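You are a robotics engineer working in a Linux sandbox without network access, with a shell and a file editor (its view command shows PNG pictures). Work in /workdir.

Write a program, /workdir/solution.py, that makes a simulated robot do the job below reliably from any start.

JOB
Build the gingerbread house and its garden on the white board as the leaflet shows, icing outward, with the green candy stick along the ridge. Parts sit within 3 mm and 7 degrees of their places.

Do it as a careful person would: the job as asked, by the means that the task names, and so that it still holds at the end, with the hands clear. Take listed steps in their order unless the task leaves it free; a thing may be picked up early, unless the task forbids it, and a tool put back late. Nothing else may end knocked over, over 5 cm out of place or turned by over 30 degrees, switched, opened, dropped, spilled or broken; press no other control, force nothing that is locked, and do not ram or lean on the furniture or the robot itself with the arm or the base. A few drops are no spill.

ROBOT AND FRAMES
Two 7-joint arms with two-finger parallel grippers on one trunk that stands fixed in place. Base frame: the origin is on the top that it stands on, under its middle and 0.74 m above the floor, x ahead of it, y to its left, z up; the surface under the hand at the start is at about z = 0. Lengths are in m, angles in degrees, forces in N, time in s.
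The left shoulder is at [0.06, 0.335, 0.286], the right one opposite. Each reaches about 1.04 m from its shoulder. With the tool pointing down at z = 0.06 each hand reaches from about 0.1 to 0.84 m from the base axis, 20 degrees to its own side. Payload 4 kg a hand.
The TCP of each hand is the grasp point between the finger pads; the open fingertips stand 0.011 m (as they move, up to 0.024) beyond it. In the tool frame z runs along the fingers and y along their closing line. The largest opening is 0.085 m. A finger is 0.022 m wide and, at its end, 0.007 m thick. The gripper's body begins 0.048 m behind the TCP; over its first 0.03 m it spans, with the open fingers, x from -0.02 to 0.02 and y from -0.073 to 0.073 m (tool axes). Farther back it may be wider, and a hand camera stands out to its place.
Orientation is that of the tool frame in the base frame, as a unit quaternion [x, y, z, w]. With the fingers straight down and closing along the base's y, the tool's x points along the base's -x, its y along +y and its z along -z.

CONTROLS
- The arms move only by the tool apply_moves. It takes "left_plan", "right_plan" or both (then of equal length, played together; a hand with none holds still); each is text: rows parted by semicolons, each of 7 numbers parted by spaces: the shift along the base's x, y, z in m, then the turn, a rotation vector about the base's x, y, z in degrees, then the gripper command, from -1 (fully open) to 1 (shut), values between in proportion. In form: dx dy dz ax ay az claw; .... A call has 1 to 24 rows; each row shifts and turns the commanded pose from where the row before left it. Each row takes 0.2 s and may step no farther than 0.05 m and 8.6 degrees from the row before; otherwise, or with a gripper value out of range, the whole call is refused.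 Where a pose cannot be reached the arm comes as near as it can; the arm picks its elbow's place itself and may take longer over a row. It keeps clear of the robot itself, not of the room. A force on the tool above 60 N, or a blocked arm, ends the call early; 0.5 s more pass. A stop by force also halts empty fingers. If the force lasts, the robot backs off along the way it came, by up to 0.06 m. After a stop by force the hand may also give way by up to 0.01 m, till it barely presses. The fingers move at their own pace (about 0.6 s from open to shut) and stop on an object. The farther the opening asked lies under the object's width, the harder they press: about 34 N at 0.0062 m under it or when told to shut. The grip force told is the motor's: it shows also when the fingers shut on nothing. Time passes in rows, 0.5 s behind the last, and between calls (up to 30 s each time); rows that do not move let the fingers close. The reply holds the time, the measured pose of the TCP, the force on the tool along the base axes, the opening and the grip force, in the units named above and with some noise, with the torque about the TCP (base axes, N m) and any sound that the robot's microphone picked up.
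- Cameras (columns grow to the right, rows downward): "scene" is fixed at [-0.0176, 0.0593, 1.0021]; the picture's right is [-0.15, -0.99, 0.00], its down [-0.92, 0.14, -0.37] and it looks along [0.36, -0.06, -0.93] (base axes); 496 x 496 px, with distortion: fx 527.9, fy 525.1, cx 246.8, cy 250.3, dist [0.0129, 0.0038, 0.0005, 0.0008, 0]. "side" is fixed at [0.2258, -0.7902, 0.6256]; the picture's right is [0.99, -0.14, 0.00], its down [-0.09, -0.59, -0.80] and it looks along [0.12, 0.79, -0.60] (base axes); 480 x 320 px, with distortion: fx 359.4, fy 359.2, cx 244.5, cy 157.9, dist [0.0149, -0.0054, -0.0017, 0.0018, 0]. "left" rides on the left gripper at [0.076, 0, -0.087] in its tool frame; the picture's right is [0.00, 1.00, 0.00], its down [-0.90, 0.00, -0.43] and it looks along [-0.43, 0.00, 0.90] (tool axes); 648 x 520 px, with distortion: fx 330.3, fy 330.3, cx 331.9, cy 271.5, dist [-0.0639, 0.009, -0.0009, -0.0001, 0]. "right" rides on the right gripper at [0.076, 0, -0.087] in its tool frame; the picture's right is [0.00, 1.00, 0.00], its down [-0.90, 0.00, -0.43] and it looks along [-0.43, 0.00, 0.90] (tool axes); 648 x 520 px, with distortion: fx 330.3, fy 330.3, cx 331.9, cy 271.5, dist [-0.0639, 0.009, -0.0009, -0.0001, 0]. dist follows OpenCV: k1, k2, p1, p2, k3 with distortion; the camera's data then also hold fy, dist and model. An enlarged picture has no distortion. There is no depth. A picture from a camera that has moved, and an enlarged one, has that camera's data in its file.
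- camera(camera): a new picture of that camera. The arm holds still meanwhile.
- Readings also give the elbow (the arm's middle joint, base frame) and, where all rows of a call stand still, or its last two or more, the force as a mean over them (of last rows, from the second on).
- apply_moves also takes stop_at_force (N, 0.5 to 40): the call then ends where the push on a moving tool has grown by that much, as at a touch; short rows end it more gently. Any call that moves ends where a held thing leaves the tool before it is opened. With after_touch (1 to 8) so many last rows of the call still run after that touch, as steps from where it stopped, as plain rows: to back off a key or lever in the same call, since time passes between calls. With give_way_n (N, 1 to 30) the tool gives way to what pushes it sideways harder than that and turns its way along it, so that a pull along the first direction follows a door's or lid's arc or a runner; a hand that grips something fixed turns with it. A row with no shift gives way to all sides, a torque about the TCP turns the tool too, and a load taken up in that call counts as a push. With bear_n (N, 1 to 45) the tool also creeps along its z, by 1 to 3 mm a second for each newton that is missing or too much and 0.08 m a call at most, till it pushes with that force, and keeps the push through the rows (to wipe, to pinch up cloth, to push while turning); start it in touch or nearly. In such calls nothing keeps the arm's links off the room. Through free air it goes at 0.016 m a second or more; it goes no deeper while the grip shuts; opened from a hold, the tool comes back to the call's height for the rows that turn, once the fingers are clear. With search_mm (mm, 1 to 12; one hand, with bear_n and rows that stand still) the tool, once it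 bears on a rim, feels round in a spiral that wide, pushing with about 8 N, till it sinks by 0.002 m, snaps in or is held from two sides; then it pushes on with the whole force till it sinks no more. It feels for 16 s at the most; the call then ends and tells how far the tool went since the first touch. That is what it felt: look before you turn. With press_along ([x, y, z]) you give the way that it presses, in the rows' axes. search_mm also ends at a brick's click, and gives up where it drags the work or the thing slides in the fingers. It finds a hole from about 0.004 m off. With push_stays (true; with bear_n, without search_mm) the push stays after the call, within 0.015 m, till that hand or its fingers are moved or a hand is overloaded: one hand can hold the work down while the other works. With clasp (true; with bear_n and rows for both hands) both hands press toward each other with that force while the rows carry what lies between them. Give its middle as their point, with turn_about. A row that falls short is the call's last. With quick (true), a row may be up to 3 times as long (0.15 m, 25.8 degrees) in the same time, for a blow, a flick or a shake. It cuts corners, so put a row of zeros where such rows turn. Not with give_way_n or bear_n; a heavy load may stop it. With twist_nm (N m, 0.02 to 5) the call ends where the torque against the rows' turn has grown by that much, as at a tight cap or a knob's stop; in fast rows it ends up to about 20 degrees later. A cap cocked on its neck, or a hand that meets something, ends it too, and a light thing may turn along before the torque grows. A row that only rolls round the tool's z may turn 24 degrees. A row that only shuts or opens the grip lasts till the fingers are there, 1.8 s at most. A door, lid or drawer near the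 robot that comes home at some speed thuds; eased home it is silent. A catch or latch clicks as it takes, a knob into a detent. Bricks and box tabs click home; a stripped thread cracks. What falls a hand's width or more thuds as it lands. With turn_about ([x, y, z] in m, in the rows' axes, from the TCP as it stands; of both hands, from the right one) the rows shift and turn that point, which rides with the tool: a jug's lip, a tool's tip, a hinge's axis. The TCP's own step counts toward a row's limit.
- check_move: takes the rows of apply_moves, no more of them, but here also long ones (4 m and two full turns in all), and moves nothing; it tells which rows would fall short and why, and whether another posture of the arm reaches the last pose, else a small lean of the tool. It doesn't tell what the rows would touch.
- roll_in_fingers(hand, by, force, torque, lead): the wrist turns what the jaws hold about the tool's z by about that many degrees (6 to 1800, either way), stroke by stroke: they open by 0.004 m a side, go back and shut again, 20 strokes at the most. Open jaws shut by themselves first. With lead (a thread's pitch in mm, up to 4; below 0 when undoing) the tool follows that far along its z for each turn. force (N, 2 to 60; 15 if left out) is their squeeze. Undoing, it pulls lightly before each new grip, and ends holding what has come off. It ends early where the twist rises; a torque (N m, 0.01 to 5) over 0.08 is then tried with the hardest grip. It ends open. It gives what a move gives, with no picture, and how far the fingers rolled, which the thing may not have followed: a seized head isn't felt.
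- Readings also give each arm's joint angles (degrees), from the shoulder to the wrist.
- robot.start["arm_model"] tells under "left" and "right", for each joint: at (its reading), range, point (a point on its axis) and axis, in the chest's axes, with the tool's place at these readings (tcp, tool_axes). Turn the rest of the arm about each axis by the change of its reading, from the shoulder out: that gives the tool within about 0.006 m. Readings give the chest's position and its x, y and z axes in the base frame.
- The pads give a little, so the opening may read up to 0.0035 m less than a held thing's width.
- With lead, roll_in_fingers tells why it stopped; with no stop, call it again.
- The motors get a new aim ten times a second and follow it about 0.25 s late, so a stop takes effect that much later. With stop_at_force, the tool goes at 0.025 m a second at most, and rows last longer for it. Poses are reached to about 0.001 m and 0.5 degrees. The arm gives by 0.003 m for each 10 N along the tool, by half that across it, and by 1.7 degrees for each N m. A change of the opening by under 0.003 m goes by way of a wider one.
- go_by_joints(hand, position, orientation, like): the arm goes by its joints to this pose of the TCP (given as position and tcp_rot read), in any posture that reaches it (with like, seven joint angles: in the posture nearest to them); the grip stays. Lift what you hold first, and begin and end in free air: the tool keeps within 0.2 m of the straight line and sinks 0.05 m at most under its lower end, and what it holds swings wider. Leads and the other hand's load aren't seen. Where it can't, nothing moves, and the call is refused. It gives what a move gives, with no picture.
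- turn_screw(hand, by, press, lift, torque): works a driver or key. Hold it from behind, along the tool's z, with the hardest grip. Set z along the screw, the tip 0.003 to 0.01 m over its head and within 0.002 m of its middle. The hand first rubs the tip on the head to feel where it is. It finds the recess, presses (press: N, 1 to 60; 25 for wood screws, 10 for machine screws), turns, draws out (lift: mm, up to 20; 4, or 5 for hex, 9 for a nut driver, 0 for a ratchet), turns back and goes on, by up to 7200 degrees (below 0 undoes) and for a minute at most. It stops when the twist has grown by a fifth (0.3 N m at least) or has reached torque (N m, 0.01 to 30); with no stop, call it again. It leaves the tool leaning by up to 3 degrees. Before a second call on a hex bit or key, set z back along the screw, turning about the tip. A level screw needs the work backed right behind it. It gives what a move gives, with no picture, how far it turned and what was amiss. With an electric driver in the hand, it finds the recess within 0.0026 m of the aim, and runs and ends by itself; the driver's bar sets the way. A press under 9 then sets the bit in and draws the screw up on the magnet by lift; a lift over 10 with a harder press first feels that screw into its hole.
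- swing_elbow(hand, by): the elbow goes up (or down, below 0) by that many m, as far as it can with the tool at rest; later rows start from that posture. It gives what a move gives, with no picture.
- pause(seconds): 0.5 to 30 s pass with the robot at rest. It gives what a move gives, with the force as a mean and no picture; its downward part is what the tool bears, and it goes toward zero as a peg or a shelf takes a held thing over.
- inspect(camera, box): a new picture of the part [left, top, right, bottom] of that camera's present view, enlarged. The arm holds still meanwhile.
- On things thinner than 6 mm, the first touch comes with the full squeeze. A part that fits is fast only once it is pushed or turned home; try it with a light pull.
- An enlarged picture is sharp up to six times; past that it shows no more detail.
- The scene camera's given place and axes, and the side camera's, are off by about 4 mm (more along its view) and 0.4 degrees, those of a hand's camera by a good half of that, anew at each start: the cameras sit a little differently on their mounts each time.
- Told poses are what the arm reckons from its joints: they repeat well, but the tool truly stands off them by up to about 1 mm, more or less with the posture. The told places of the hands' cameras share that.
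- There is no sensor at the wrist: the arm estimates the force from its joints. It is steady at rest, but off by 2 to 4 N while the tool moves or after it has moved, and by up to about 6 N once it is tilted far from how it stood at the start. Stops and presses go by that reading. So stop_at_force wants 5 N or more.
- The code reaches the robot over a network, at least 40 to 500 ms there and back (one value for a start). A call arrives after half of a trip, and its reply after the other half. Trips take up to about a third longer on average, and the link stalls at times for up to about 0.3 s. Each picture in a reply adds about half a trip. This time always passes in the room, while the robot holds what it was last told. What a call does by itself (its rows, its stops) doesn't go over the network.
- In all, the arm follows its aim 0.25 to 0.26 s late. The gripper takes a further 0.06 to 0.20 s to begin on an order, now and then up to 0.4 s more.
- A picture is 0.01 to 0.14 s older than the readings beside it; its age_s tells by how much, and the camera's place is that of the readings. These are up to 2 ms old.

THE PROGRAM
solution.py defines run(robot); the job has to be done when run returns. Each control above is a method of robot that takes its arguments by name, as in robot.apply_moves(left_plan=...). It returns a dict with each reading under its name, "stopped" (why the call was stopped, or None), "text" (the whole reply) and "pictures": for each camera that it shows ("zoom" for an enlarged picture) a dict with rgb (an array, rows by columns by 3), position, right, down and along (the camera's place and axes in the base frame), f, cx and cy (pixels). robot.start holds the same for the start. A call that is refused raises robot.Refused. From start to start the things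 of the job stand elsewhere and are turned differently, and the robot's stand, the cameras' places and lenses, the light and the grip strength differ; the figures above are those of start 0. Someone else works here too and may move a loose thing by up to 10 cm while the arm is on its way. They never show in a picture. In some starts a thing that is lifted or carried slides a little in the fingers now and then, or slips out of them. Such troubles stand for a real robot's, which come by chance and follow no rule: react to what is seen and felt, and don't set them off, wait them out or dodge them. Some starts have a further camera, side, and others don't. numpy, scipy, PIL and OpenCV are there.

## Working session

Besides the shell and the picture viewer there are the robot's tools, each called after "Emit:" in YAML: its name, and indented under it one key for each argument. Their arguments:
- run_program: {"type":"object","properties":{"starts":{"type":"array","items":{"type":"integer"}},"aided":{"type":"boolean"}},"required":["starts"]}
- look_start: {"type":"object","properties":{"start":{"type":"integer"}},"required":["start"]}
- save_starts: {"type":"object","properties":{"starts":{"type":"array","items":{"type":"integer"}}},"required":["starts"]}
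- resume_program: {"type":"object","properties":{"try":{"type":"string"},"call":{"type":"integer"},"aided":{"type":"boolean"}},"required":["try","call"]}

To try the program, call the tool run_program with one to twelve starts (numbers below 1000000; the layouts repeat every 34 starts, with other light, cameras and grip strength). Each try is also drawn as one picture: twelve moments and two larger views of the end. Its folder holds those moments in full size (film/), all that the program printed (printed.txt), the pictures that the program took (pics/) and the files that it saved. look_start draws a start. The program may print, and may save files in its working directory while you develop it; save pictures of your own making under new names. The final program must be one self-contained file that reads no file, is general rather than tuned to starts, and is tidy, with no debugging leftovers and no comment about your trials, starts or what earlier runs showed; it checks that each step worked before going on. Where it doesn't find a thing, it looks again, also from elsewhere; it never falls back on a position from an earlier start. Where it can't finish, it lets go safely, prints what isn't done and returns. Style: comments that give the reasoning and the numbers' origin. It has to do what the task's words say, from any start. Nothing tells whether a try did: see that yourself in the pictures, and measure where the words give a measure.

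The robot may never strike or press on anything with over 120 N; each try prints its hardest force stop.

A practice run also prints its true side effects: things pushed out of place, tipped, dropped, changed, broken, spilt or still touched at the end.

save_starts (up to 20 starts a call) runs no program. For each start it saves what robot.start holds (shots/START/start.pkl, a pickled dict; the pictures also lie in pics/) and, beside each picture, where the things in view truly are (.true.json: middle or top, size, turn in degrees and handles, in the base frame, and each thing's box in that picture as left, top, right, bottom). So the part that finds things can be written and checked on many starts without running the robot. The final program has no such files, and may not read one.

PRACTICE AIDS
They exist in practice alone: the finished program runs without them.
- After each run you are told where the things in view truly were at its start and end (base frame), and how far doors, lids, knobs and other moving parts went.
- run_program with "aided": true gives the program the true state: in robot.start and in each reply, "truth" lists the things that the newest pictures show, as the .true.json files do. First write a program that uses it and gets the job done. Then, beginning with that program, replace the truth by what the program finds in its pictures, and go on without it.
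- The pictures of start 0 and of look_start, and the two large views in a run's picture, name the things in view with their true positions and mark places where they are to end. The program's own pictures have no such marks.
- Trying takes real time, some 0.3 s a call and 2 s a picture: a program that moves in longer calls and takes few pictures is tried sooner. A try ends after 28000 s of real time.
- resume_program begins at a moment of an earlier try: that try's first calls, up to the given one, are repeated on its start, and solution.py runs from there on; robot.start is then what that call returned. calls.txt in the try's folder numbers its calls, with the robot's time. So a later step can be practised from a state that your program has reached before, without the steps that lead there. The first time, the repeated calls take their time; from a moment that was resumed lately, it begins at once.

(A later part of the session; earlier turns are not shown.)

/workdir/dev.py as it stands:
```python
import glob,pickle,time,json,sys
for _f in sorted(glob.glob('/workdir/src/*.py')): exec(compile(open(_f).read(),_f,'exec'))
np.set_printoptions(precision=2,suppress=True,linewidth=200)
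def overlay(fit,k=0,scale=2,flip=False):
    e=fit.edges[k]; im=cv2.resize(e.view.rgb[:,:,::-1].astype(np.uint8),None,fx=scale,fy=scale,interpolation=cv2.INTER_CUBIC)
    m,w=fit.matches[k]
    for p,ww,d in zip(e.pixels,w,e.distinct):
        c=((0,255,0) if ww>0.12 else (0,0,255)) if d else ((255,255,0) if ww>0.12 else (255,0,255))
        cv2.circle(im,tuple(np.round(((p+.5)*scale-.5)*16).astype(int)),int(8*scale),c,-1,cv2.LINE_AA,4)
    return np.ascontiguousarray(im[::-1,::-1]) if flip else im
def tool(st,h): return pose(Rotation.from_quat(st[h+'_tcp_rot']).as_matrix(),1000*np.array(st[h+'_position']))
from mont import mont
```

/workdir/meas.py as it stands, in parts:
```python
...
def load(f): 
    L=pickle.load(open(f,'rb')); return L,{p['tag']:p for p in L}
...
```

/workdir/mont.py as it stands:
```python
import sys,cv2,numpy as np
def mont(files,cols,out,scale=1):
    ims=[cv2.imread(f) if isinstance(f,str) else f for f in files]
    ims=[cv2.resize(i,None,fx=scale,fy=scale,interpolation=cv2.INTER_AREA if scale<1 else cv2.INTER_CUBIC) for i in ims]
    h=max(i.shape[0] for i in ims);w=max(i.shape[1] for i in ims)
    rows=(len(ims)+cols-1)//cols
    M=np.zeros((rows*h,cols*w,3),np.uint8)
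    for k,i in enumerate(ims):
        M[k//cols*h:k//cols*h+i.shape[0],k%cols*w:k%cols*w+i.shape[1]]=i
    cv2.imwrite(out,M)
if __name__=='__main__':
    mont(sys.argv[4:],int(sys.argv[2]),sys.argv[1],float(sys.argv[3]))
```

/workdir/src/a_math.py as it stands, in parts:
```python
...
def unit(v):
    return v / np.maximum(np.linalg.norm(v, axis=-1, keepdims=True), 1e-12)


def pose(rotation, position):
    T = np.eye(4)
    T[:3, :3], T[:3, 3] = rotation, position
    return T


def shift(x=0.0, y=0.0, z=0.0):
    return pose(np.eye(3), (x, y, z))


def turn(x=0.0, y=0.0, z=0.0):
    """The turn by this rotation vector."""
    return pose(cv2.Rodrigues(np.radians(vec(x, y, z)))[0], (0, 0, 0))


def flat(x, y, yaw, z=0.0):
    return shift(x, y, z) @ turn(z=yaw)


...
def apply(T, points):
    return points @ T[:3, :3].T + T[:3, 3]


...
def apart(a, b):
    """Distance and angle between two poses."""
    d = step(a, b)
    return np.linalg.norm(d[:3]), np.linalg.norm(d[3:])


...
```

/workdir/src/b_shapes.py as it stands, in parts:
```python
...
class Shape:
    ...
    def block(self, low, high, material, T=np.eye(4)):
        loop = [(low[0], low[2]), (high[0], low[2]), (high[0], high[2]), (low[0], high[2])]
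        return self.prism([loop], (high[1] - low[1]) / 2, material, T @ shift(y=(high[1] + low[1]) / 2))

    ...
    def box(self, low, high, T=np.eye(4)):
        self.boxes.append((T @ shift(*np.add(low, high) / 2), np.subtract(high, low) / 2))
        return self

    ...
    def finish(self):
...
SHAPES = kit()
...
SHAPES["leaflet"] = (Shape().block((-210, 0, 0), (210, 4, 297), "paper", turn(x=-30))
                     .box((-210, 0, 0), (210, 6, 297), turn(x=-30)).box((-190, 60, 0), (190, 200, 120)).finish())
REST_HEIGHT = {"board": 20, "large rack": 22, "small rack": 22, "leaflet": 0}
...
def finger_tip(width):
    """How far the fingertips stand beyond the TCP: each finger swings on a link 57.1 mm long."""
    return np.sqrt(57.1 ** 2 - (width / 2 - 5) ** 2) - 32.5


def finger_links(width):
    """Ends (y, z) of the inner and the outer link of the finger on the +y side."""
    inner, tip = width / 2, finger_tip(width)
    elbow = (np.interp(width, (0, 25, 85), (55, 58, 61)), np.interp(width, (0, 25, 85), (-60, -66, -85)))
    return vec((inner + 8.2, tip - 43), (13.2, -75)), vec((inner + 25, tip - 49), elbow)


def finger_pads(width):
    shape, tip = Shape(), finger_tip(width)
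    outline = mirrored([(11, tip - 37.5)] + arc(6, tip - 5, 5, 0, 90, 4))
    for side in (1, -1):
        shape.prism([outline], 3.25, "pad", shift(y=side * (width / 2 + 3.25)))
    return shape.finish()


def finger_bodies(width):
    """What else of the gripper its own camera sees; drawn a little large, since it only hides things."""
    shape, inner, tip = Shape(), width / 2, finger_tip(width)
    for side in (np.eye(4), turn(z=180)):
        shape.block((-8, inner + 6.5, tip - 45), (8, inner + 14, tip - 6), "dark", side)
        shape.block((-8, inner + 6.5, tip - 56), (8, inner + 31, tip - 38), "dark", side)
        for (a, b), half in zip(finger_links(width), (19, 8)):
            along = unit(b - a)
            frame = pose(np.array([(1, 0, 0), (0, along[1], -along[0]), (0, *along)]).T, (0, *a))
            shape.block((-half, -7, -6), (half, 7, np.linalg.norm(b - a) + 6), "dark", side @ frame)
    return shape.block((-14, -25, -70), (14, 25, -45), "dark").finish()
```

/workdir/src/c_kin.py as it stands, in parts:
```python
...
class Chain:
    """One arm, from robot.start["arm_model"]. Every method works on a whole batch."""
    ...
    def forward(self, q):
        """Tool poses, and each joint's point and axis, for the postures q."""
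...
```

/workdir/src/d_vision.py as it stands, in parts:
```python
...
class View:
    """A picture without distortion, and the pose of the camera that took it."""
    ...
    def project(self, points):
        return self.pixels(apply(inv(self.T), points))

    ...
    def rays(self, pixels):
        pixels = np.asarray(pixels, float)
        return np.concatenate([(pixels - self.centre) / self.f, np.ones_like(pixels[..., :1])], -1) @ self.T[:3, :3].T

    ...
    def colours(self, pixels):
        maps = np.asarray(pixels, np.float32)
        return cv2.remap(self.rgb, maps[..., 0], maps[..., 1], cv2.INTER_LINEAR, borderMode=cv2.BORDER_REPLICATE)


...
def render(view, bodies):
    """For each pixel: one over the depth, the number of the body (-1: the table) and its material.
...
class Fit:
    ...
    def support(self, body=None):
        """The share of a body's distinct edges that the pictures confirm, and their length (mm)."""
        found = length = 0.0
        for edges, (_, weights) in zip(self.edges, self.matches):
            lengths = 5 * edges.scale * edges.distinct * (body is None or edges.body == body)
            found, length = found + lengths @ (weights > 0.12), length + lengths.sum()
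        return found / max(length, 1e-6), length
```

View /workdir/v/m1.png

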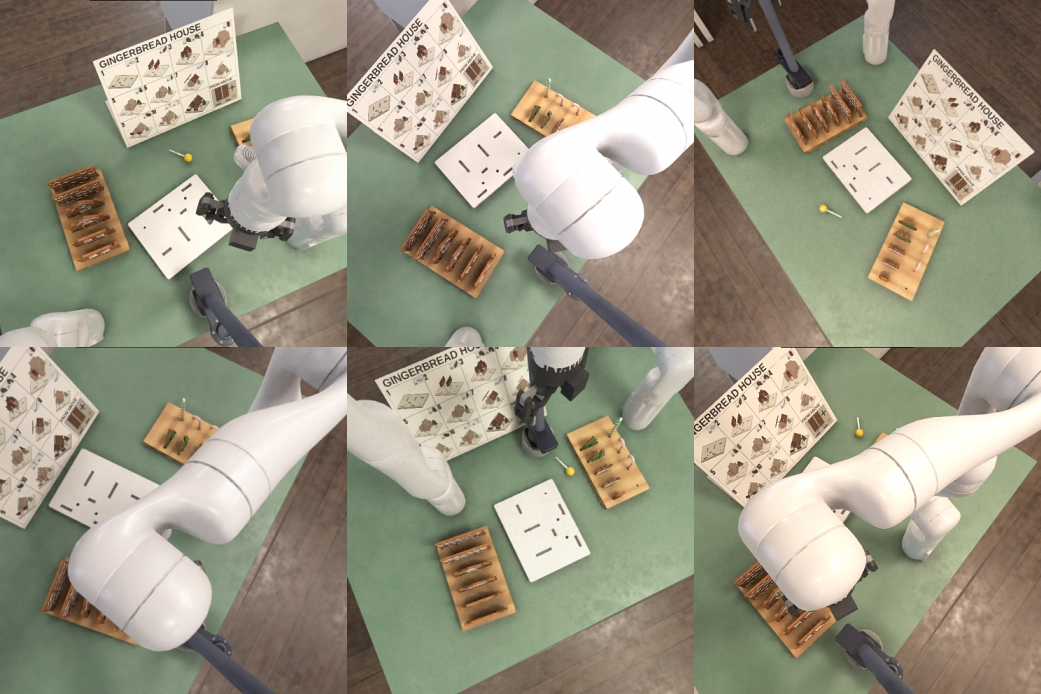

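```bash
cd /workdir && cat > src/e_room.py <<'E'
# ---------------------------------------------------------------- the room, and keeping clear of it

class Solids:
    """Boxes, each given as pose, half sizes and a radius by which it is grown on all sides."""

    def __init__(self, boxes):
        self.T, self.half, self.radius = (np.array(column, float) for column in zip(*boxes))

    def gaps(self, frames, fixed, cap=30.0):
        """The least distance to the fixed solids, for each set of poses that these solids may take."""
        frames = frames.reshape(-1, 4, 4)
        centres = np.einsum("nji,mnj->mni", fixed.T[:, :3, :3], frames[:, None, :3, 3] - fixed.T[:, :3, 3])
        own = np.arange(len(frames)) % len(self.T)
        bounds = np.linalg.norm(self.half, axis=1) + self.radius
        outside = np.linalg.norm(np.maximum(np.abs(centres) - fixed.half, 0), axis=2) - fixed.radius
        i, j = np.nonzero(outside < bounds[own, None] + cap)
        R, t = fixed.T[j, :3, :3].transpose(0, 2, 1) @ frames[i, :3, :3], centres[i, j]
        a, b = fixed.half[j], self.half[own[i]]

        # Two boxes are at least as far apart as their shadows on any axis. The best axis is a face's
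        # normal, the cross of two edges, or the line between the nearest corners.
        near = t
        for _ in range(3):
            inner = np.clip(np.einsum("pji,pj->pi", R, np.clip(near, -a, a) - t), -b, b)
            near = t + np.einsum("pij,pj->pi", R, inner)
        mine, theirs = R.transpose(0, 2, 1), np.broadcast_to(np.eye(3), R.shape)
        crosses = np.cross(theirs[:, :, None], mine[:, None]).reshape(-1, 9, 3)
        axes = unit(np.concatenate([theirs, mine, crosses, (near - np.clip(near, -a, a))[:, None]], 1) + 1e-9)
        between = np.abs(axes @ t[..., None]) - np.abs(axes) @ a[..., None] - np.abs(axes @ R) @ b[..., None]
        least = np.full(len(frames) // len(self.T), cap)
        np.minimum.at(least, i // len(self.T), between.max((1, 2)) - fixed.radius[j] - self.radius[own[i]])
        return least


def span(low, high, radius=0.0, T=np.eye(4)):
    return T @ shift(*np.add(low, high) / 2), np.subtract(high, low) / 2, radius


def gripper_boxes(width):
    """The gripper in its tool frame, as measured in pictures; the margins grow towards the wrist."""
    inner, tip = width / 2, finger_tip(width)
    boxes = [span((-20, -38, -80), (20, 38, -47), 2),        # palm
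             span((-20, -25, -125), (20, 25, -100), 22),     # body
             span((-60, -20, -122), (-30, 20, -78), 4),      # plug
             span((57, -22, -120), (99, 22, -75), 5),        # camera
             span((-20, -25, -165), (60, 25, -140), 25),     # wrist flange
             span((0, 0, -310), (0, 0, -170), 56)]           # wrist
    for side in (np.eye(4), turn(z=180)):
        boxes += [span((-11, inner, tip - 37.5), (11, inner + 6.5, tip - 2.5), 0, side),
                  span((-8.5, inner, tip - 2.5), (8.5, inner + 6.5, tip), 0, side),
                  span((-7.5, inner + 6.5, tip - 45), (7.5, inner + 13, tip - 6.5), 0.3, side),
                  span((-7.5, inner + 6.5, tip - 56), (7.5, inner + 31, tip - 39), 1, side),
                  span((-7.5, 30, -90), (7.5, 66, np.interp(width, (0, 85), (-55, -78))), 2, side)]
        for frame, length, half in finger_links(width):
            boxes.append(span((-half, -6, -6), (half, 6, length + 6), 1, side @ frame))
    return boxes


class Thing:
    """A shape whose pose is given on its base: a rack, the board, a hand, or none for the table."""

    def __init__(self, kind, local, base=None):
        self.kind, self.shape, self.local, self.base = kind, SHAPES[kind], local, base

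    @property
    def T(self):
        return self.local if self.base is None else self.base.T @ self.local

    def put(self, T, base=None):
        self.local, self.base = T if base is None else inv(base.T) @ T, base

    def boxes(self, T=None):
        # Only the scene camera measures the leaflet, so it gets a wide margin.
        T = self.T if T is None else T
        return [(T @ frame, half, 12 * (self.kind == "leaflet")) for frame, half in self.shape.boxes]


TABLE = span((-2000, -2000, -100), (2000, 2000, 0))
# The camera post between the arms: its foot, its bracket and its pole.
POST = [span((-20, -20, 0), (20, 20, 15), 40), span((-70, -27, 0), (75, 27, 110), 10),
        span((0, 0, 0), (0, 0, 1000), 45)]
E
python - <<'E'
import re
p='/workdir/src/b_shapes.py'; s=open(p).read()
a=s.index('def finger_links'); b=s.index('def finger_pads')
s=s[:a]+'''def finger_links(width):
    """The inner and the outer link of the finger on the +y side: a frame with z along it, length and half width."""
    inner, tip = width / 2, finger_tip(width)
    elbow = (np.interp(width, (0, 25, 85), (55, 58, 61)), np.interp(width, (0, 25, 85), (-60, -66, -85)))
    for a, b, half in (((inner + 8.2, tip - 43), (13.2, -75), 19), ((inner + 25, tip - 49), elbow, 7.5)):
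        y, z = np.subtract(b, a)
        yield shift(0, *a) @ turn(x=np.degrees(np.arctan2(-y, z))), np.hypot(y, z), half


'''+s[b:]
a=s.index('        for (a, b), half in zip(finger_links'); b=s.index('    return shape.block((-14, -25, -70)')
s=s[:a]+'''        for frame, length, half in finger_links(width):
            shape.block((-half, -7, -6), (half, 7, length + 6), "dark", side @ frame)
'''+s[b:]
s=s.replace('''.box((-210, 0, 0), (210, 6, 297), turn(x=-30)).box((-190, 60, 0), (190, 200, 120)).finish())''','''.box((-210, 0, 0), (210, 6, 297), turn(x=-30)).box((-210, 140, 0), (210, 200, 240))
                     .box((-210, 70, 0), (210, 140, 120)).finish())''')
open(p,'w').write(s)
E
python -c "
from dev import *
L=pickle.load(open('runs/007_start0/ex4.pkl','rb'))
print(L[5]['state']['right_position'],L[6]['state']['right_position'])
mont([np.ascontiguousarray(L[i]['rgb'][:,:,::-1]) for i in (1,5,6,7)],2,'v/m1.png',0.8)"
```

```text
[0.2108, -0.1209, 0.3193] [0.2344, -0.1361, 0.3053]
```

View /workdir/v/m1.png

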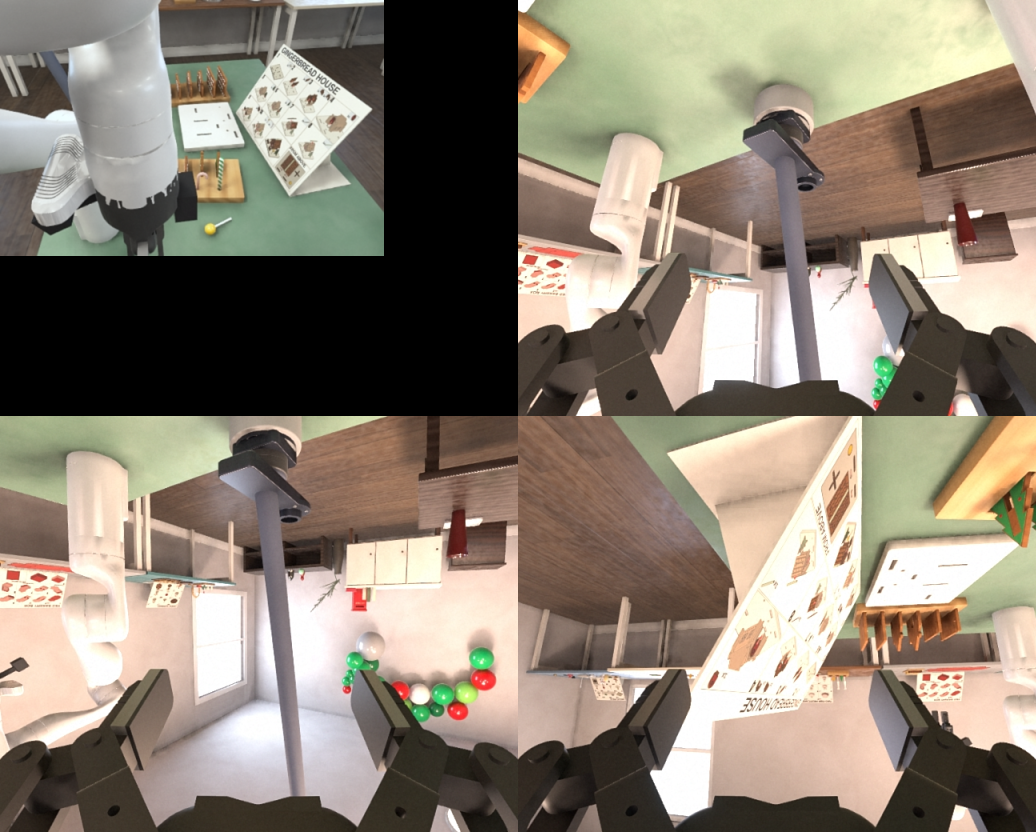

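```bash
cd /workdir && cat >> dev.py <<'E'
def start(s): return pickle.load(open(f'/workdir/shots/{s}/start.pkl','rb'))
def truth_list(s):
    out={}
    for f in glob.glob(f'/workdir/shots/{s}/pics/*.true.json'):
        for t in json.load(open(f))['things']: out[(t['name'],tuple(t['centre']))]=t
    return list(out.values())
def truth(things):
    """poses of board, racks, lollipop"""
    by={}
    for t in things: by.setdefault(t['name'],[]).append(t)
    c=lambda t:1000*np.array(t['centre'])
    R={}
    if 'slotted house board' in by: t=by['slotted house board'][0]; R['board']=flat(*c(t)[:2],t['yaw'],20)
    for n,off in (('gingerbread door gable',(0,23)),('gingerbread window gable',(0,-23))):
        if n in by: t=by[n][0]; R['large rack']=flat(*c(t)[:2],t['yaw'],22)@shift(*off)
    for n,off in (('gingerbread door piece',(30,115)),('pointed tree half',(30,-69)),('tabbed tree half',(30,-23))):
        if n in by: t=by[n][0]; R['small rack']=flat(*c(t)[:2],t['yaw'],22)@shift(*off)
    if 'lollipop' in by: R['lolli']=by['lollipop'][0]
    return R
E
cat > t3.py <<'E'
from dev import *
rows={}
for s in range(34):
    S=start(s); R=truth(truth_list(s)); v=View(S['pictures']['scene'])
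    lg=np.log(v.rgb+8)
    g=(lg[...,1]-lg[...,0]>0.1)&(lg[...,1]-lg[...,2]>0.08)
    tab=np.median(lg[g],0)
    def at(P): 
        c=np.log(v.colours(v.project(np.array(P,float))[None])[0]+8); return np.median(c,0)-tab
    F=lambda d:[d[0]-d[1],d[1]-d[2],d.mean()]
    rows.setdefault('table',[]).append(F(tab)); 
    rows.setdefault('board',[]).append(F(at(apply(R['board'],vec((-100,60,0),(60,-20,0),(100,70,0),(-110,-30,0),(-25,25,0))))))
    rows.setdefault('wood',[]).append(F(at(apply(R['small rack'],vec((15,-90,0),(15,0,0),(15,110,0),(20,-50,0),(20,40,0))))))
    rows.setdefault('ginger',[]).append(F(at(apply(R['large rack'],vec((0,-115,59),(30,-115,59),(0,-69,59),(30,69,79),(-30,115,79))))))
    if 'lolli' in R:
        t=R['lolli']; d=flat(0,0,t['yaw'])[:3,:3]
        cc=1000*np.array(t['centre'])
        best=max(((at([cc+27*vec(np.cos(a),np.sin(a),0.15)])@vec(0,1,-1),a) for a in np.radians(np.arange(0,360,10))))
        rows.setdefault('yellow',[]).append(F(at([cc+27*vec(np.cos(best[1]),np.sin(best[1]),0.15)])))
        rows.setdefault('dir',[]).append([(np.degrees(best[1])-t['yaw']+180)%360-180,0,0])
for k,r in rows.items(): print(k,np.percentile(r,[0,10,50,90,100],axis=0).T.round(2).tolist())
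E
python t3.py
```

```text
table [[-0.17, -0.15, -0.13, -0.12, -0.11], [0.14, 0.16, 0.18, 0.21, 0.24], [4.76, 4.8, 4.9, 5.0, 5.12]]
board [[0.12, 0.15, 0.17, 0.19, 0.2], [-0.2, -0.15, -0.14, -0.13, -0.12], [0.44, 0.53, 0.58, 0.64, 0.68]]
wood [[0.34, 0.36, 0.38, 0.41, 0.42], [0.14, 0.17, 0.19, 0.2, 0.22], [-0.03, 0.03, 0.19, 0.31, 0.37]]
ginger [[0.27, 0.35, 0.5, 0.55, 0.61], [-0.04, 0.01, 0.2, 0.26, 0.33], [-0.79, -0.46, -0.15, 0.0, 0.2]]
yellow [[0.18, 0.23, 0.32, 0.35, 0.41], [-0.15, 0.51, 0.91, 1.07, 1.13], [-0.49, -0.05, 0.11, 0.28, 0.53]]
dir [[-124.0, -116.7, -94.0, -61.3, 2.0], [0.0, 0.0, 0.0, 0.0, 0.0], [0.0, 0.0, 0.0, 0.0, 0.0]]
```

```bash
cd /workdir && cat > src/f_search.py <<'E'
# ---------------------------------------------------------------- finding things without knowing where they are

class Search:
    """Sorts a picture's pixels by colour, and tries poses of a thing against that."""

    def __init__(self, view, hiding):
        """hiding: spheres (centre, radius) that stand for the robot; nothing is known of what they cover."""
        self.view = view
        logs = np.log(cv2.GaussianBlur(view.rgb, (0, 0), 0.7) + 8)
        cloth = (logs[..., 1] - logs[..., 0] > 0.05) & (logs[..., 1] - logs[..., 2] > 0.07)
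        # Colours count relative to the green table, which takes exposure and colour cast out.
        logs -= np.median(logs[cloth], 0) if cloth.sum() > 500 else np.log(vec(*COLOURS["table"]) + 8)
        red, yellow, light = logs[..., 0] - logs[..., 1], logs[..., 1] - logs[..., 2], logs.mean(2)
        classes = {"table": (red < 0.08) & (np.abs(yellow) < 0.12),
                   "white": (red > 0.07) & (red < 0.3) & (yellow < 0.03) & (light > 0.2),
                   "brown": (red > 0.27) & (yellow > 0.06) & (yellow < 0.6),
                   "ginger": (red > 0.46) & (yellow > 0.06) & (yellow < 0.6),
                   "yellow": (red < 0.5) & (red > 0.12) & (yellow > 0.6)}
        classes["white or brown"] = classes["white"] | classes["brown"]
        known = np.ones(light.shape, np.uint8)
        known[[0, -1]] = known[:, [0, -1]] = 0
        for centre, radius in hiding:
            seen = apply(inv(view.T), centre)
            if seen[2] > radius:
                cv2.circle(known, view.pixels(seen).astype(int), int(view.f * radius / seen[2]), 0, -1)
        self.maps = {name: (2 * mask.astype(np.float32) - 1) * known for name, mask in classes.items()}

    def at(self, name, points):
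        """1 where the points have this colour, -1 where they have another, 0 where they aren't seen."""
        pixels = np.clip(np.round(self.view.project(points)), 0, self.view.size - 1).astype(int)
        return self.maps[name][pixels[..., 1], pixels[..., 0]]

    def scores(self, probes, places):
        """How well each place (x, y, yaw) fits the probes: sets of points with a colour and a weight."""
        c, s = np.cos(np.radians(places[:, 2:])), np.sin(np.radians(places[:, 2:]))
        total = 0
        for (x, y, z), name, weight in ((points.T, name, weight) for points, name, weight in probes):
            points = np.stack([places[:, :1] + c * x - s * y, places[:, 1:2] + s * x + c * y, z + 0 * c], -1)
            total = total + weight * self.at(name, points).mean(1)
        return total

    def best(self, probes, pitch, count):
        """The best few places on the table, each well apart from the better ones or turned from them."""
        points, name, _ = probes[0]
        spots = grid(np.arange(-200, 1100, pitch), np.arange(-900, 900, pitch), [0])
        spots = spots[self.at(name, spots + (0, 0, points[:, 2].mean())) > 0]
        places = (spots[:, None] + grid([0], [0], np.arange(0, 360, 10))).reshape(-1, 3)
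        if not len(places):
            return []
        scores = np.concatenate([self.scores(probes, p) for p in np.array_split(places, len(places) // 3000 + 1)])
        found = []
        while len(found) < count and len(places):
            place = places[scores.argmax()]
            far = ((np.linalg.norm(places[:, :2] - place[:2], axis=1) > 3 * pitch)
                   | (np.cos(np.radians(places[:, 2] - place[2])) < 0.7))
            places, scores = places[far], scores[far]
            for size in (0.4, 0.15):
                tries = place + size * grid(*[range(-2, 3)] * 3) * (pitch, pitch, 10)
                values = self.scores(probes, tries)
                place = tries[values >= values.max() - 0.01].mean(0)
            found.append((values.max(), place))
        return found

    def blobs(self, name):
        """Middles and areas (pixels) of the patches of a colour, the largest first."""
        _, _, stats, middles = cv2.connectedComponentsWithStats((self.maps[name] > 0).astype(np.uint8))
        return sorted(zip(middles[1:], stats[1:, cv2.CC_STAT_AREA]), key=lambda blob: -blob[1])


def grid(*values):
    return np.array(list(itertools.product(*values)), float)


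def rectangle_probes(half_x, half_y, T, table_z):
    """Points all over a rectangle, and points just outside it at table_z."""
    inner = grid(np.linspace(5 - half_x, half_x - 5, 7), np.linspace(5 - half_y, half_y - 5, 7), [0])
    ring = grid(np.linspace(-1, 1, 9), np.linspace(-1, 1, 9), [0])
    ring = ring[np.abs(ring).max(1) == 1] * (half_x + 12, half_y + 12, 0) + (0, 0, table_z)
    return apply(T, inner), apply(T, ring)


def probes_for(thing, parts):
    """What a thing looks like to the search, with the parts that stand on it."""
    if thing.kind == "leaflet":
        inner, ring = rectangle_probes(210, 148.5, turn(x=60) @ shift(y=148.5), 0)
        return [(inner, "white", 1.0), (ring, "white", -0.7)]
    top = shift(z=REST_HEIGHT[thing.kind])
    inner, ring = rectangle_probes(*thing.shape.corners.max(0)[:2], top, -10)
    colour = "brown" if thing.kind != "board" else "white or brown" if parts else "white"
    probes = [(inner, colour, 1.0), (ring, "table", 0.5)]
    plates = [apply(top @ p.local, p.shape.middle + 0.8 * (p.shape.corners[::7] - p.shape.middle))
              for p in parts if p.kind in ("wall", "door gable", "window gable", "roof", "door", "fence")]
    return probes + [(np.concatenate(plates), "ginger", 0.3)] * bool(plates) if plates else probes
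E
cat > t4.py <<'E'
from dev import *
def spheres(S):
    chest=pose(np.array(S['chest axes']).T,1000*np.array(S['chest position'])); out=[]
    for h in HANDS:
        T,P,A=Chain(S['arm_model'][h],chest).forward(S[h+'_joint angles'])
        pts=[P[0,1]*(1,1,0),P[0,1],P[0,3],P[0,5],apply(T[0],vec(0,0,-40))]
        for a,b in zip(pts,pts[1:]): out+=[(c,62) for c in np.linspace(a,b,14)]
    return out+[(vec(0,0,z),r) for z,r in [(30,60),(100,70)]+[(z,25) for z in range(120,900,15)]]
ims=[];LF={}
for s in map(int,sys.argv[1:]) if len(sys.argv)>1 else range(34):
    S=start(s); R=truth(truth_list(s)); v=View(S['pictures']['scene']); t=time.time()
    se=Search(v,spheres(S)); line=f'{s}'
    im=v.rgb[:,:,::-1].astype(np.uint8).copy()
    for kind in ('board','large rack','small rack','leaflet'):
        th=Thing(kind,np.eye(4)); parts=[Thing(k,T,th) for k,T in RACK_PLACES.get(kind,[])]
        res=[]
        for sc,pl in se.best(probes_for(th,parts),30 if kind=='leaflet' else 20,4):
            T0=flat(*pl,REST_HEIGHT[kind]); ic=inv(v.T)
            f=Fit([v],lambda x,k:[(p.shape,ic@T0@flat(*x)@(p.local if p is not th else np.eye(4))) for p in [th]+parts],1+len(parts),[20,20,5],[8,4,2,1])
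            res.append((sc+f.support()[0],sc,f.support()[0],T0@flat(*f.x),f))
        res.sort(key=lambda r:-r[0]); T=res[0][3]
        for p in res[0][4].edges[0].pixels: cv2.circle(im,p.round().astype(int),1,(0,0,255),-1)
        line+=f' | {res[0][1]:.2f} {res[0][2]:.2f} (+{res[0][0]-res[1][0]:.2f})'
        if kind in R: line+=' e%.0f/%.1f'%apart(T,R[kind])
        else: LF[s]=T
    print(line,'%.1fs'%(time.time()-t),[int(a) for _,a in se.blobs('yellow')][:3]); ims.append(im)
if len(sys.argv)==1: pickle.dump(LF,open('leaflets.pkl','wb'))
mont(ims,7 if len(ims)>12 else 3,'v/m1.png',0.45 if len(ims)>12 else 1)
E
python t4.py
```

```text
0 | 1.47 0.99 (+0.39) e5/0.1 | 1.00 0.56 (+0.14) e48/0.1 | 1.26 0.78 (+0.70) e4/0.1 | 1.07 0.44 (+0.48) 0.7s []
1 | 1.50 1.00 (+0.30) e6/0.3 | 1.31 0.69 (+0.06) e7/0.4 | 1.52 0.68 (+0.51) e6/0.4 | 0.68 0.27 (+0.04) 0.7s [75]
2 | 1.50 1.00 (+0.35) e12/0.1 | 1.48 0.68 (+0.01) e11/0.2 | 1.49 0.77 (+0.31) e11/0.2 | 1.05 0.59 (+0.54) 0.6s [78]
3 | 1.44 0.99 (+0.35) e7/0.2 | 1.41 0.64 (+0.07) e10/0.2 | 1.06 0.75 (+0.13) e8/0.3 | 0.93 0.40 (+0.01) 0.6s [53]
4 | 1.50 1.00 (+0.35) e3/0.4 | 1.62 0.64 (+0.03) e2/0.0 | 1.71 0.48 (+0.20) e535/2.2 | 0.68 0.36 (+0.01) 0.6s [76]
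5 | 1.50 1.00 (+0.31) e5/0.2 | 1.16 0.53 (+0.08) e47/179.9 | 1.42 0.69 (+0.05) e4/0.2 | 1.07 0.43 (+0.39) 0.7s []
6 | 1.36 0.99 (+0.37) e6/0.2 | 1.36 0.76 (+0.28) e7/0.3 | 1.27 0.52 (+0.22) e563/165.3 | 0.62 0.25 (+0.10) 0.7s []
7 | 1.50 1.00 (+0.31) e5/0.2 | 1.46 0.69 (+0.16) e4/0.4 | 1.53 0.83 (+0.42) e6/0.8 | 1.01 0.48 (+0.39) 0.7s [12, 6]
8 | 1.50 1.00 (+0.33) e8/0.5 | 1.26 0.71 (+0.13) e9/0.7 | 1.37 0.69 (+0.54) e8/0.2 | 0.93 0.52 (+0.54) 0.6s [59]
9 | 1.50 1.00 (+0.38) e5/0.3 | 0.97 0.37 (+0.15) e25/1.1 | 1.46 0.73 (+0.80) e3/0.4 | 0.92 0.46 (+0.31) 0.7s [26]
10 | 1.50 1.00 (+0.31) e8/0.4 | 1.02 0.49 (+0.14) e563/27.1 | 1.46 0.82 (+0.74) e7/0.3 | 0.97 0.42 (+0.30) 0.6s [56]
11 | 1.50 0.99 (+0.34) e3/0.4 | 1.15 0.66 (+0.02) e6/0.2 | 1.15 0.49 (+0.01) e496/156.0 | 0.61 0.36 (+0.04) 0.7s []
12 | 1.50 1.00 (+0.34) e5/0.3 | 1.62 0.76 (+0.04) e6/0.3 | 1.65 0.90 (+0.23) e6/0.2 | 0.86 0.26 (+0.10) 0.7s [114]
13 | 1.36 0.95 (+0.33) e14/0.4 | 1.58 0.61 (+0.03) e11/0.2 | 1.69 0.45 (+0.33) e525/12.4 | 0.75 0.27 (+0.24) 0.7s [96]
14 | 1.50 1.00 (+0.37) e12/0.3 | 1.47 0.68 (+0.15) e13/0.8 | 1.45 0.77 (+0.45) e11/0.4 | 1.24 0.67 (+0.72) 0.7s [43]
15 | 1.50 1.00 (+0.34) e11/0.1 | 1.42 0.69 (+0.08) e11/0.3 | 1.54 0.81 (+0.47) e10/0.3 | 0.90 0.23 (+0.35) 0.6s [58]
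16 | 1.00 1.00 (+0.34) e13/0.0 | 1.16 0.39 (+0.01) e549/5.8 | 1.46 0.71 (+0.75) e13/0.3 | 0.88 0.46 (+0.09) 0.6s [77]
17 | 0.34 0.37 (+0.03) e469/175.4 | 1.26 0.69 (+0.10) e9/0.0 | 1.38 0.75 (+0.33) e8/0.3 | 0.57 0.09 (+0.00) 0.6s [48]
18 | 1.47 1.00 (+0.32) e6/0.3 | 0.95 0.65 (+0.11) e6/0.2 | 1.28 0.62 (+0.49) e6/0.1 | 0.97 0.48 (+0.66) 0.6s [34]
19 | 1.50 0.97 (+0.39) e11/0.2 | 1.40 0.67 (+0.04) e10/0.3 | 1.60 0.69 (+0.61) e11/0.1 | 1.45 0.59 (+1.09) 0.7s [79]
20 | 1.27 0.92 (+0.32) e5/0.5 | 1.28 0.53 (+0.03) e4/0.2 | 1.64 0.82 (+0.97) e6/0.3 | 0.79 0.16 (+0.11) 0.7s [42, 5]
21 | 1.45 0.98 (+0.40) e5/0.1 | 1.55 0.70 (+0.07) e5/0.5 | 1.68 0.85 (+0.30) e5/0.0 | 0.90 0.20 (+0.07) 0.7s [85]
22 | 1.45 0.96 (+0.33) e9/0.1 | 1.57 0.64 (+0.01) e7/0.3 | 1.73 0.41 (+0.38) e501/2.7 | 0.73 0.23 (+0.07) 0.7s []
23 | 0.35 0.30 (+0.01) e508/80.9 | 0.49 0.34 (+0.18) e543/4.2 | 0.39 0.40 (+0.17) e7/179.7 | 0.58 0.15 (+0.01) 0.6s []
24 | 1.50 0.99 (+0.34) e1/0.5 | 1.47 0.66 (+0.06) e1/0.2 | 1.54 0.57 (+0.32) e524/12.2 | 1.32 0.58 (+0.55) 0.8s [69]
25 | 1.18 0.95 (+0.31) e13/0.4 | 1.10 0.77 (+0.09) e12/0.2 | 1.20 0.44 (+0.04) e550/25.5 | 1.32 0.62 (+0.99) 0.7s [83]
26 | 1.19 1.00 (+0.40) e10/0.4 | 0.93 0.37 (+0.06) e542/12.3 | 1.53 0.79 (+0.79) e11/0.5 | 0.70 0.28 (+0.24) 0.7s [81]
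27 | 1.50 1.00 (+0.34) e7/0.1 | 1.38 0.58 (+0.06) e6/0.0 | 1.65 0.91 (+0.75) e9/0.3 | 0.78 0.39 (+0.13) 0.7s [49]
28 | 1.24 0.90 (+0.40) e10/0.0 | 1.04 0.50 (+0.07) e597/0.3 | 1.69 0.92 (+1.00) e10/0.2 | 1.51 0.71 (+1.18) 0.7s [76]
29 | 0.85 0.32 (+0.06) e65/179.9 | 1.19 0.69 (+0.06) e5/0.5 | 1.07 0.42 (+0.05) e552/152.9 | 1.01 0.50 (+0.58) 0.7s []
30 | 1.17 1.00 (+0.13) e11/0.6 | 1.54 0.67 (+0.18) e14/0.7 | 1.65 0.76 (+0.59) e10/0.3 | 1.05 0.48 (+0.54) 0.8s [83]
31 | 1.02 0.96 (+0.32) e8/0.1 | 1.06 0.35 (+0.05) e567/175.5 | 1.61 0.67 (+0.67) e8/0.4 | 0.69 0.13 (+0.03) 0.7s [77]
32 | 0.17 0.39 (+0.26) e80/0.8 | 0.86 0.36 (+0.07) e543/3.9 | 1.23 0.79 (+0.99) e10/0.1 | 0.32 0.23 (+0.16) 0.6s [40]
33 | 1.50 1.00 (+0.36) e11/0.4 | 1.37 0.65 (+0.06) e11/0.1 | 1.31 0.74 (+0.14) e11/0.1 | 0.82 0.42 (+0.13) 0.7s [92]
```

```bash
cd /workdir && cat > t5.py <<'E'
from dev import *
exec(open('t4.py').read().split('ims=[]')[0])
ims=[];cl=[]
for s in map(int,sys.argv[1:]):
    S=start(s); v=View(S['pictures']['scene']); se=Search(v,spheres(S))
    im=np.zeros((496,496,3),np.uint8)
    im[se.maps['table']==0]=(90,40,40)
    for n,c in (('table',(0,120,0)),('white',(255,255,255)),('brown',(0,160,255)),('ginger',(0,0,200)),('yellow',(0,255,255))): im[se.maps[n]>0]=c
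    ims.append(v.rgb[:,:,::-1].astype(np.uint8).copy()); cl.append(im)
mont(ims+cl,len(ims),'v/m1.png',0.6)
E
python t5.py 17 23 29 32 10
```

```text
(no output)
```

View /workdir/v/m1.png

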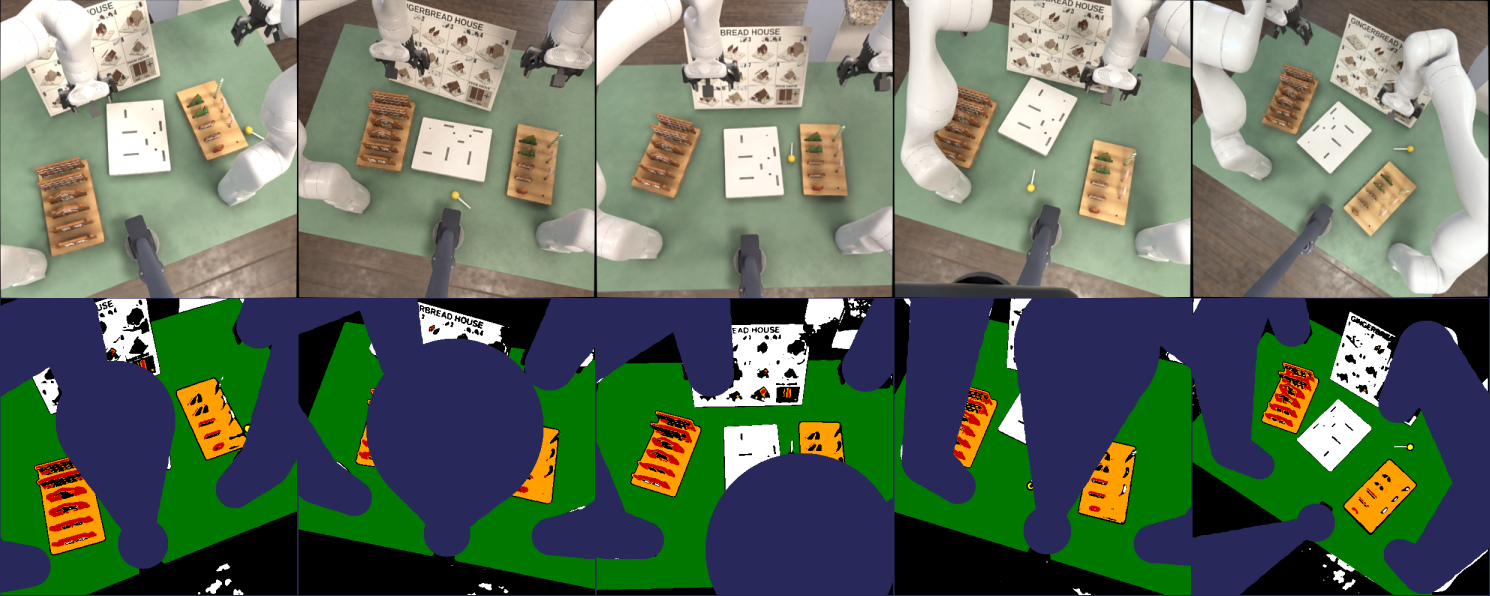

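```bash
cd /workdir && python -c "
from dev import *
L=pickle.load(open('runs/007_start0/ex4.pkl','rb'))
obs=[(View(L[5]),(336,212),(362,472)),(View(L[6]),(334,99),(370,474))]
for s,a,b in ((10,(178,413),(78,487)),(32,(245,392),(217,463)),(17,(237,408),(258,492)),(29,(252,437),(255,492)),(23,(245,400),(237,492))):
    obs.append((View(start(s)['pictures']['scene']),a,b)); print(s,obs[-1][0].T[:3,3])
for z in (110,300,500,700):
    A=[];B=[]
    for v,a,b in obs:
        n=unit(np.cross(v.rays(a),v.rays(b))); A.append(n[:2]); B.append(n@v.T[:3,3]-n[2]*z)
    x,res,_,_=np.linalg.lstsq(np.array(A),np.array(B),rcond=None); print(z,x,np.array(A)@x-B)
P=np.array([start(s)['pictures']['scene']['position'] for s in range(34)]); print(P.min(0),P.max(0))
"
```

```text
10 [  79.3  -54.2 1019.2]
32 [-68.   -4.1 964.6]
17 [ -57.5    7.  1004.8]
29 [ -2.1  15.1 962.2]
23 [-31.2  -3.5 956.8]
110 [-31.74   5.54] [ -6.83  -9.02  22.38 -11.53   0.6    0.15   4.19]
300 [-57.82   5.12] [-2.28 -1.97  9.67 -9.11 -2.24 -1.26  7.45]
500 [-85.27   4.69] [ 2.51  5.45 -3.71 -6.56 -5.23 -2.74 10.88]
700 [-112.71    4.25] [  7.3   12.87 -17.09  -4.01  -8.22  -4.22  14.32]
[-0.15 -0.25  0.96] [0.72 0.2  1.34]
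```

```bash
cd /workdir && python - <<'E'
p='/workdir/src/e_room.py'; s=open(p).read()
s=s.replace('''# The camera post between the arms: its foot, its bracket and its pole.''','''# The camera post between the arms: its foot, its bracket, and its pole that leans back by 8 degrees.''')
s=s.replace('span((0, 0, 0), (0, 0, 1000), 45)]','span((0, 0, 110), (0, 0, 750), 35, shift(-15) @ turn(y=-8))]')
open(p,'w').write(s)
p='/workdir/t4.py'; s=open(p).read()
s=s.replace("[(vec(0,0,z),r) for z,r in [(30,60),(100,70)]+[(z,25) for z in range(120,900,15)]]","[(vec(-15-.14*z,0,z),r) for z,r in [(30,60),(100,70)]+[(z,25) for z in range(120,700,15)]]")
s=s.replace("res.append((sc+f.support()[0]","res.append((sc+2*f.support()[0]")
s=s.replace("        line+=f' | {res[0][1]","""        m=render(v,[(p.shape,ic@T@(p.local if p is not th else np.eye(4))) for p in [th]+parts])[1]>=0
        for mm in se.maps.values(): mm[m]=-0.3
        line+=f' | {res[0][1]""")
open(p,'w').write(s)
E
python t4.py | awk '{print $1,$3,$4,$5,$6,"|",$8,$9,$10,$11,"|",$13,$14,$15,$16,"|",$18,$19,$20,$22,$23}'
```

```text
0 1.47 0.99 (+0.78) e5/0.1 | 1.00 0.56 (+0.29) e48/0.1 | 1.57 0.78 (+1.16) e4/0.1 | 1.07 0.44 (+0.74) [61] 
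1 1.50 1.00 (+0.60) e6/0.3 | 1.31 0.69 (+0.10) e7/0.4 | 1.52 0.68 (+0.98) e6/0.4 | 0.66 0.26 (+0.05) [75] 
2 1.50 1.00 (+0.70) e12/0.1 | 1.48 0.68 (+0.07) e11/0.2 | 1.49 0.77 (+0.87) e11/0.2 | 1.05 0.59 (+0.85) [78] 
3 1.44 0.99 (+0.69) e7/0.2 | 1.41 0.64 (+0.15) e10/0.2 | 1.06 0.75 (+0.98) e8/0.3 | 0.93 0.40 (+0.54) [53] 
4 1.50 1.00 (+0.70) e3/0.4 | 1.62 0.64 (+0.09) e2/0.0 | 1.20 0.79 (+1.14) e2/0.2 | 0.99 0.61 (+0.80) [76] 
5 1.50 1.00 (+0.63) e5/0.2 | 1.16 0.53 (+0.08) e47/179.9 | 1.42 0.69 (+1.01) e4/0.2 | 1.07 0.43 (+0.60) [] 
6 1.50 0.99 (+0.73) e6/0.2 | 1.36 0.76 (+0.46) e7/0.3 | 1.61 0.75 (+1.07) e6/0.3 | 0.65 0.21 (+0.18) [88] 
7 1.50 1.00 (+0.63) e5/0.2 | 1.46 0.69 (+0.24) e4/0.4 | 1.53 0.83 (+1.14) e6/0.8 | 1.01 0.48 (+0.51) [12, 6]
8 1.50 1.00 (+0.65) e8/0.5 | 1.26 0.71 (+0.26) e9/0.7 | 1.37 0.69 (+1.03) e8/0.2 | 0.93 0.52 (+0.91) [59] 
9 1.50 1.00 (+0.76) e5/0.3 | 0.97 0.37 (+0.05) e25/1.1 | 1.46 0.73 (+1.11) e3/0.4 | 0.92 0.46 (+0.50) [26] 
10 1.50 1.00 (+0.62) e8/0.4 | 1.02 0.49 (+0.22) e563/27.1 | 0.88 0.43 (+0.01) e563/25.8 | 0.97 0.42 (+0.39) [56] 
11 1.50 0.99 (+0.68) e3/0.4 | 1.42 0.65 (+0.16) e6/0.2 | 0.76 0.61 (+0.55) e4/0.2 | 0.43 0.19 (+0.01) [] 
12 1.50 1.00 (+0.69) e5/0.3 | 1.62 0.76 (+0.08) e6/0.3 | 1.65 0.90 (+1.50) e6/0.2 | 0.55 0.31 (+0.32) [114] 
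13 1.36 0.95 (+0.65) e14/0.4 | 1.58 0.61 (+0.09) e11/0.2 | 0.65 0.35 (+0.44) e62/0.6 | 0.51 0.18 (+0.08) [96] 
14 1.50 1.00 (+0.74) e12/0.3 | 1.47 0.68 (+0.25) e13/0.8 | 1.45 0.77 (+0.99) e11/0.4 | 1.24 0.67 (+1.13) [43] 
15 1.50 1.00 (+0.68) e11/0.1 | 1.42 0.69 (+0.13) e11/0.3 | 1.54 0.81 (+1.15) e10/0.3 | 0.90 0.23 (+0.42) [58] 
16 1.00 1.00 (+0.67) e13/0.0 | 1.17 0.39 (+0.01) e549/5.8 | 0.77 0.50 (+0.46) e534/174.0 | 0.94 0.46 (+0.49) [77] 
17 1.43 1.00 (+0.83) e8/0.3 | 1.40 0.69 (+0.10) e9/0.0 | 1.38 0.75 (+1.08) e8/0.3 | 0.49 0.27 (+0.16) [48] 
18 1.47 1.00 (+0.64) e6/0.3 | 1.42 0.65 (+0.08) e6/0.2 | 1.28 0.62 (+1.28) e6/0.1 | 0.97 0.48 (+0.89) [34] 
19 1.50 0.97 (+0.78) e11/0.2 | 1.40 0.67 (+0.07) e10/0.3 | 1.60 0.69 (+0.91) e11/0.1 | 1.44 0.59 (+1.54) [79] 
20 1.27 0.92 (+0.64) e5/0.5 | 1.28 0.53 (+0.06) e4/0.2 | 1.64 0.82 (+1.45) e6/0.3 | 0.55 0.58 (+0.93) [42, 5]
21 1.45 0.98 (+0.79) e5/0.1 | 1.55 0.70 (+0.17) e5/0.5 | 1.68 0.85 (+1.48) e5/0.0 | 0.42 0.57 (+0.33) [85] 
22 1.50 0.96 (+0.65) e9/0.1 | 1.58 0.64 (+0.06) e7/0.3 | 1.53 0.74 (+1.13) e11/0.0 | 0.57 0.44 (+0.39) [81] 
23 1.50 1.00 (+0.79) e7/0.1 | 1.21 0.73 (+0.37) e7/0.0 | 1.57 0.74 (+1.09) e7/0.2 | 0.95 0.64 (+1.04) [74] 
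24 1.50 0.99 (+0.67) e1/0.5 | 1.49 0.67 (+0.05) e0/179.8 | 0.89 0.66 (+0.87) e1/0.0 | 1.32 0.58 (+0.57) [69] 
25 1.40 0.95 (+0.62) e13/0.4 | 1.10 0.77 (+0.21) e12/0.2 | 1.28 0.80 (+1.21) e12/0.4 | 1.32 0.62 (+0.76) [83] 
26 1.50 1.00 (+0.79) e10/0.4 | 1.38 0.72 (+0.15) e10/0.3 | 1.53 0.79 (+1.18) e11/0.5 | 1.26 0.69 (+1.13) [] 
27 1.50 1.00 (+0.68) e7/0.1 | 1.38 0.58 (+0.10) e6/0.0 | 1.65 0.91 (+0.85) e9/0.3 | 0.78 0.39 (+0.20) [49] 
28 1.24 0.90 (+0.81) e10/0.0 | 1.04 0.50 (+0.12) e597/0.3 | 0.93 0.46 (+0.14) e587/0.3 | 1.51 0.71 (+1.70) [76] 
29 1.50 1.00 (+0.72) e3/0.0 | 1.19 0.69 (+0.16) e5/0.5 | 1.57 0.72 (+1.13) e2/0.5 | 1.01 0.50 (+0.97) [75] 
30 1.17 1.00 (+0.13) e11/0.6 | 1.54 0.67 (+0.24) e14/0.7 | 1.65 0.76 (+1.05) e10/0.3 | 1.05 0.48 (+0.79) [83] 
31 1.44 0.96 (+0.63) e8/0.1 | 1.17 0.70 (+0.43) e9/0.1 | 1.61 0.67 (+0.90) e8/0.4 | 0.69 0.13 (+0.01) [77] 
32 1.50 1.00 (+0.69) e9/0.8 | 0.97 0.37 (+0.00) e543/176.1 | 0.70 0.34 (+0.02) e535/18.3 | 0.84 0.51 (+0.81) [51] 
33 1.50 1.00 (+0.72) e11/0.4 | 1.37 0.65 (+0.10) e11/0.1 | 1.31 0.74 (+1.58) e11/0.1 | 0.82 0.42 (+0.18) [92] 
```

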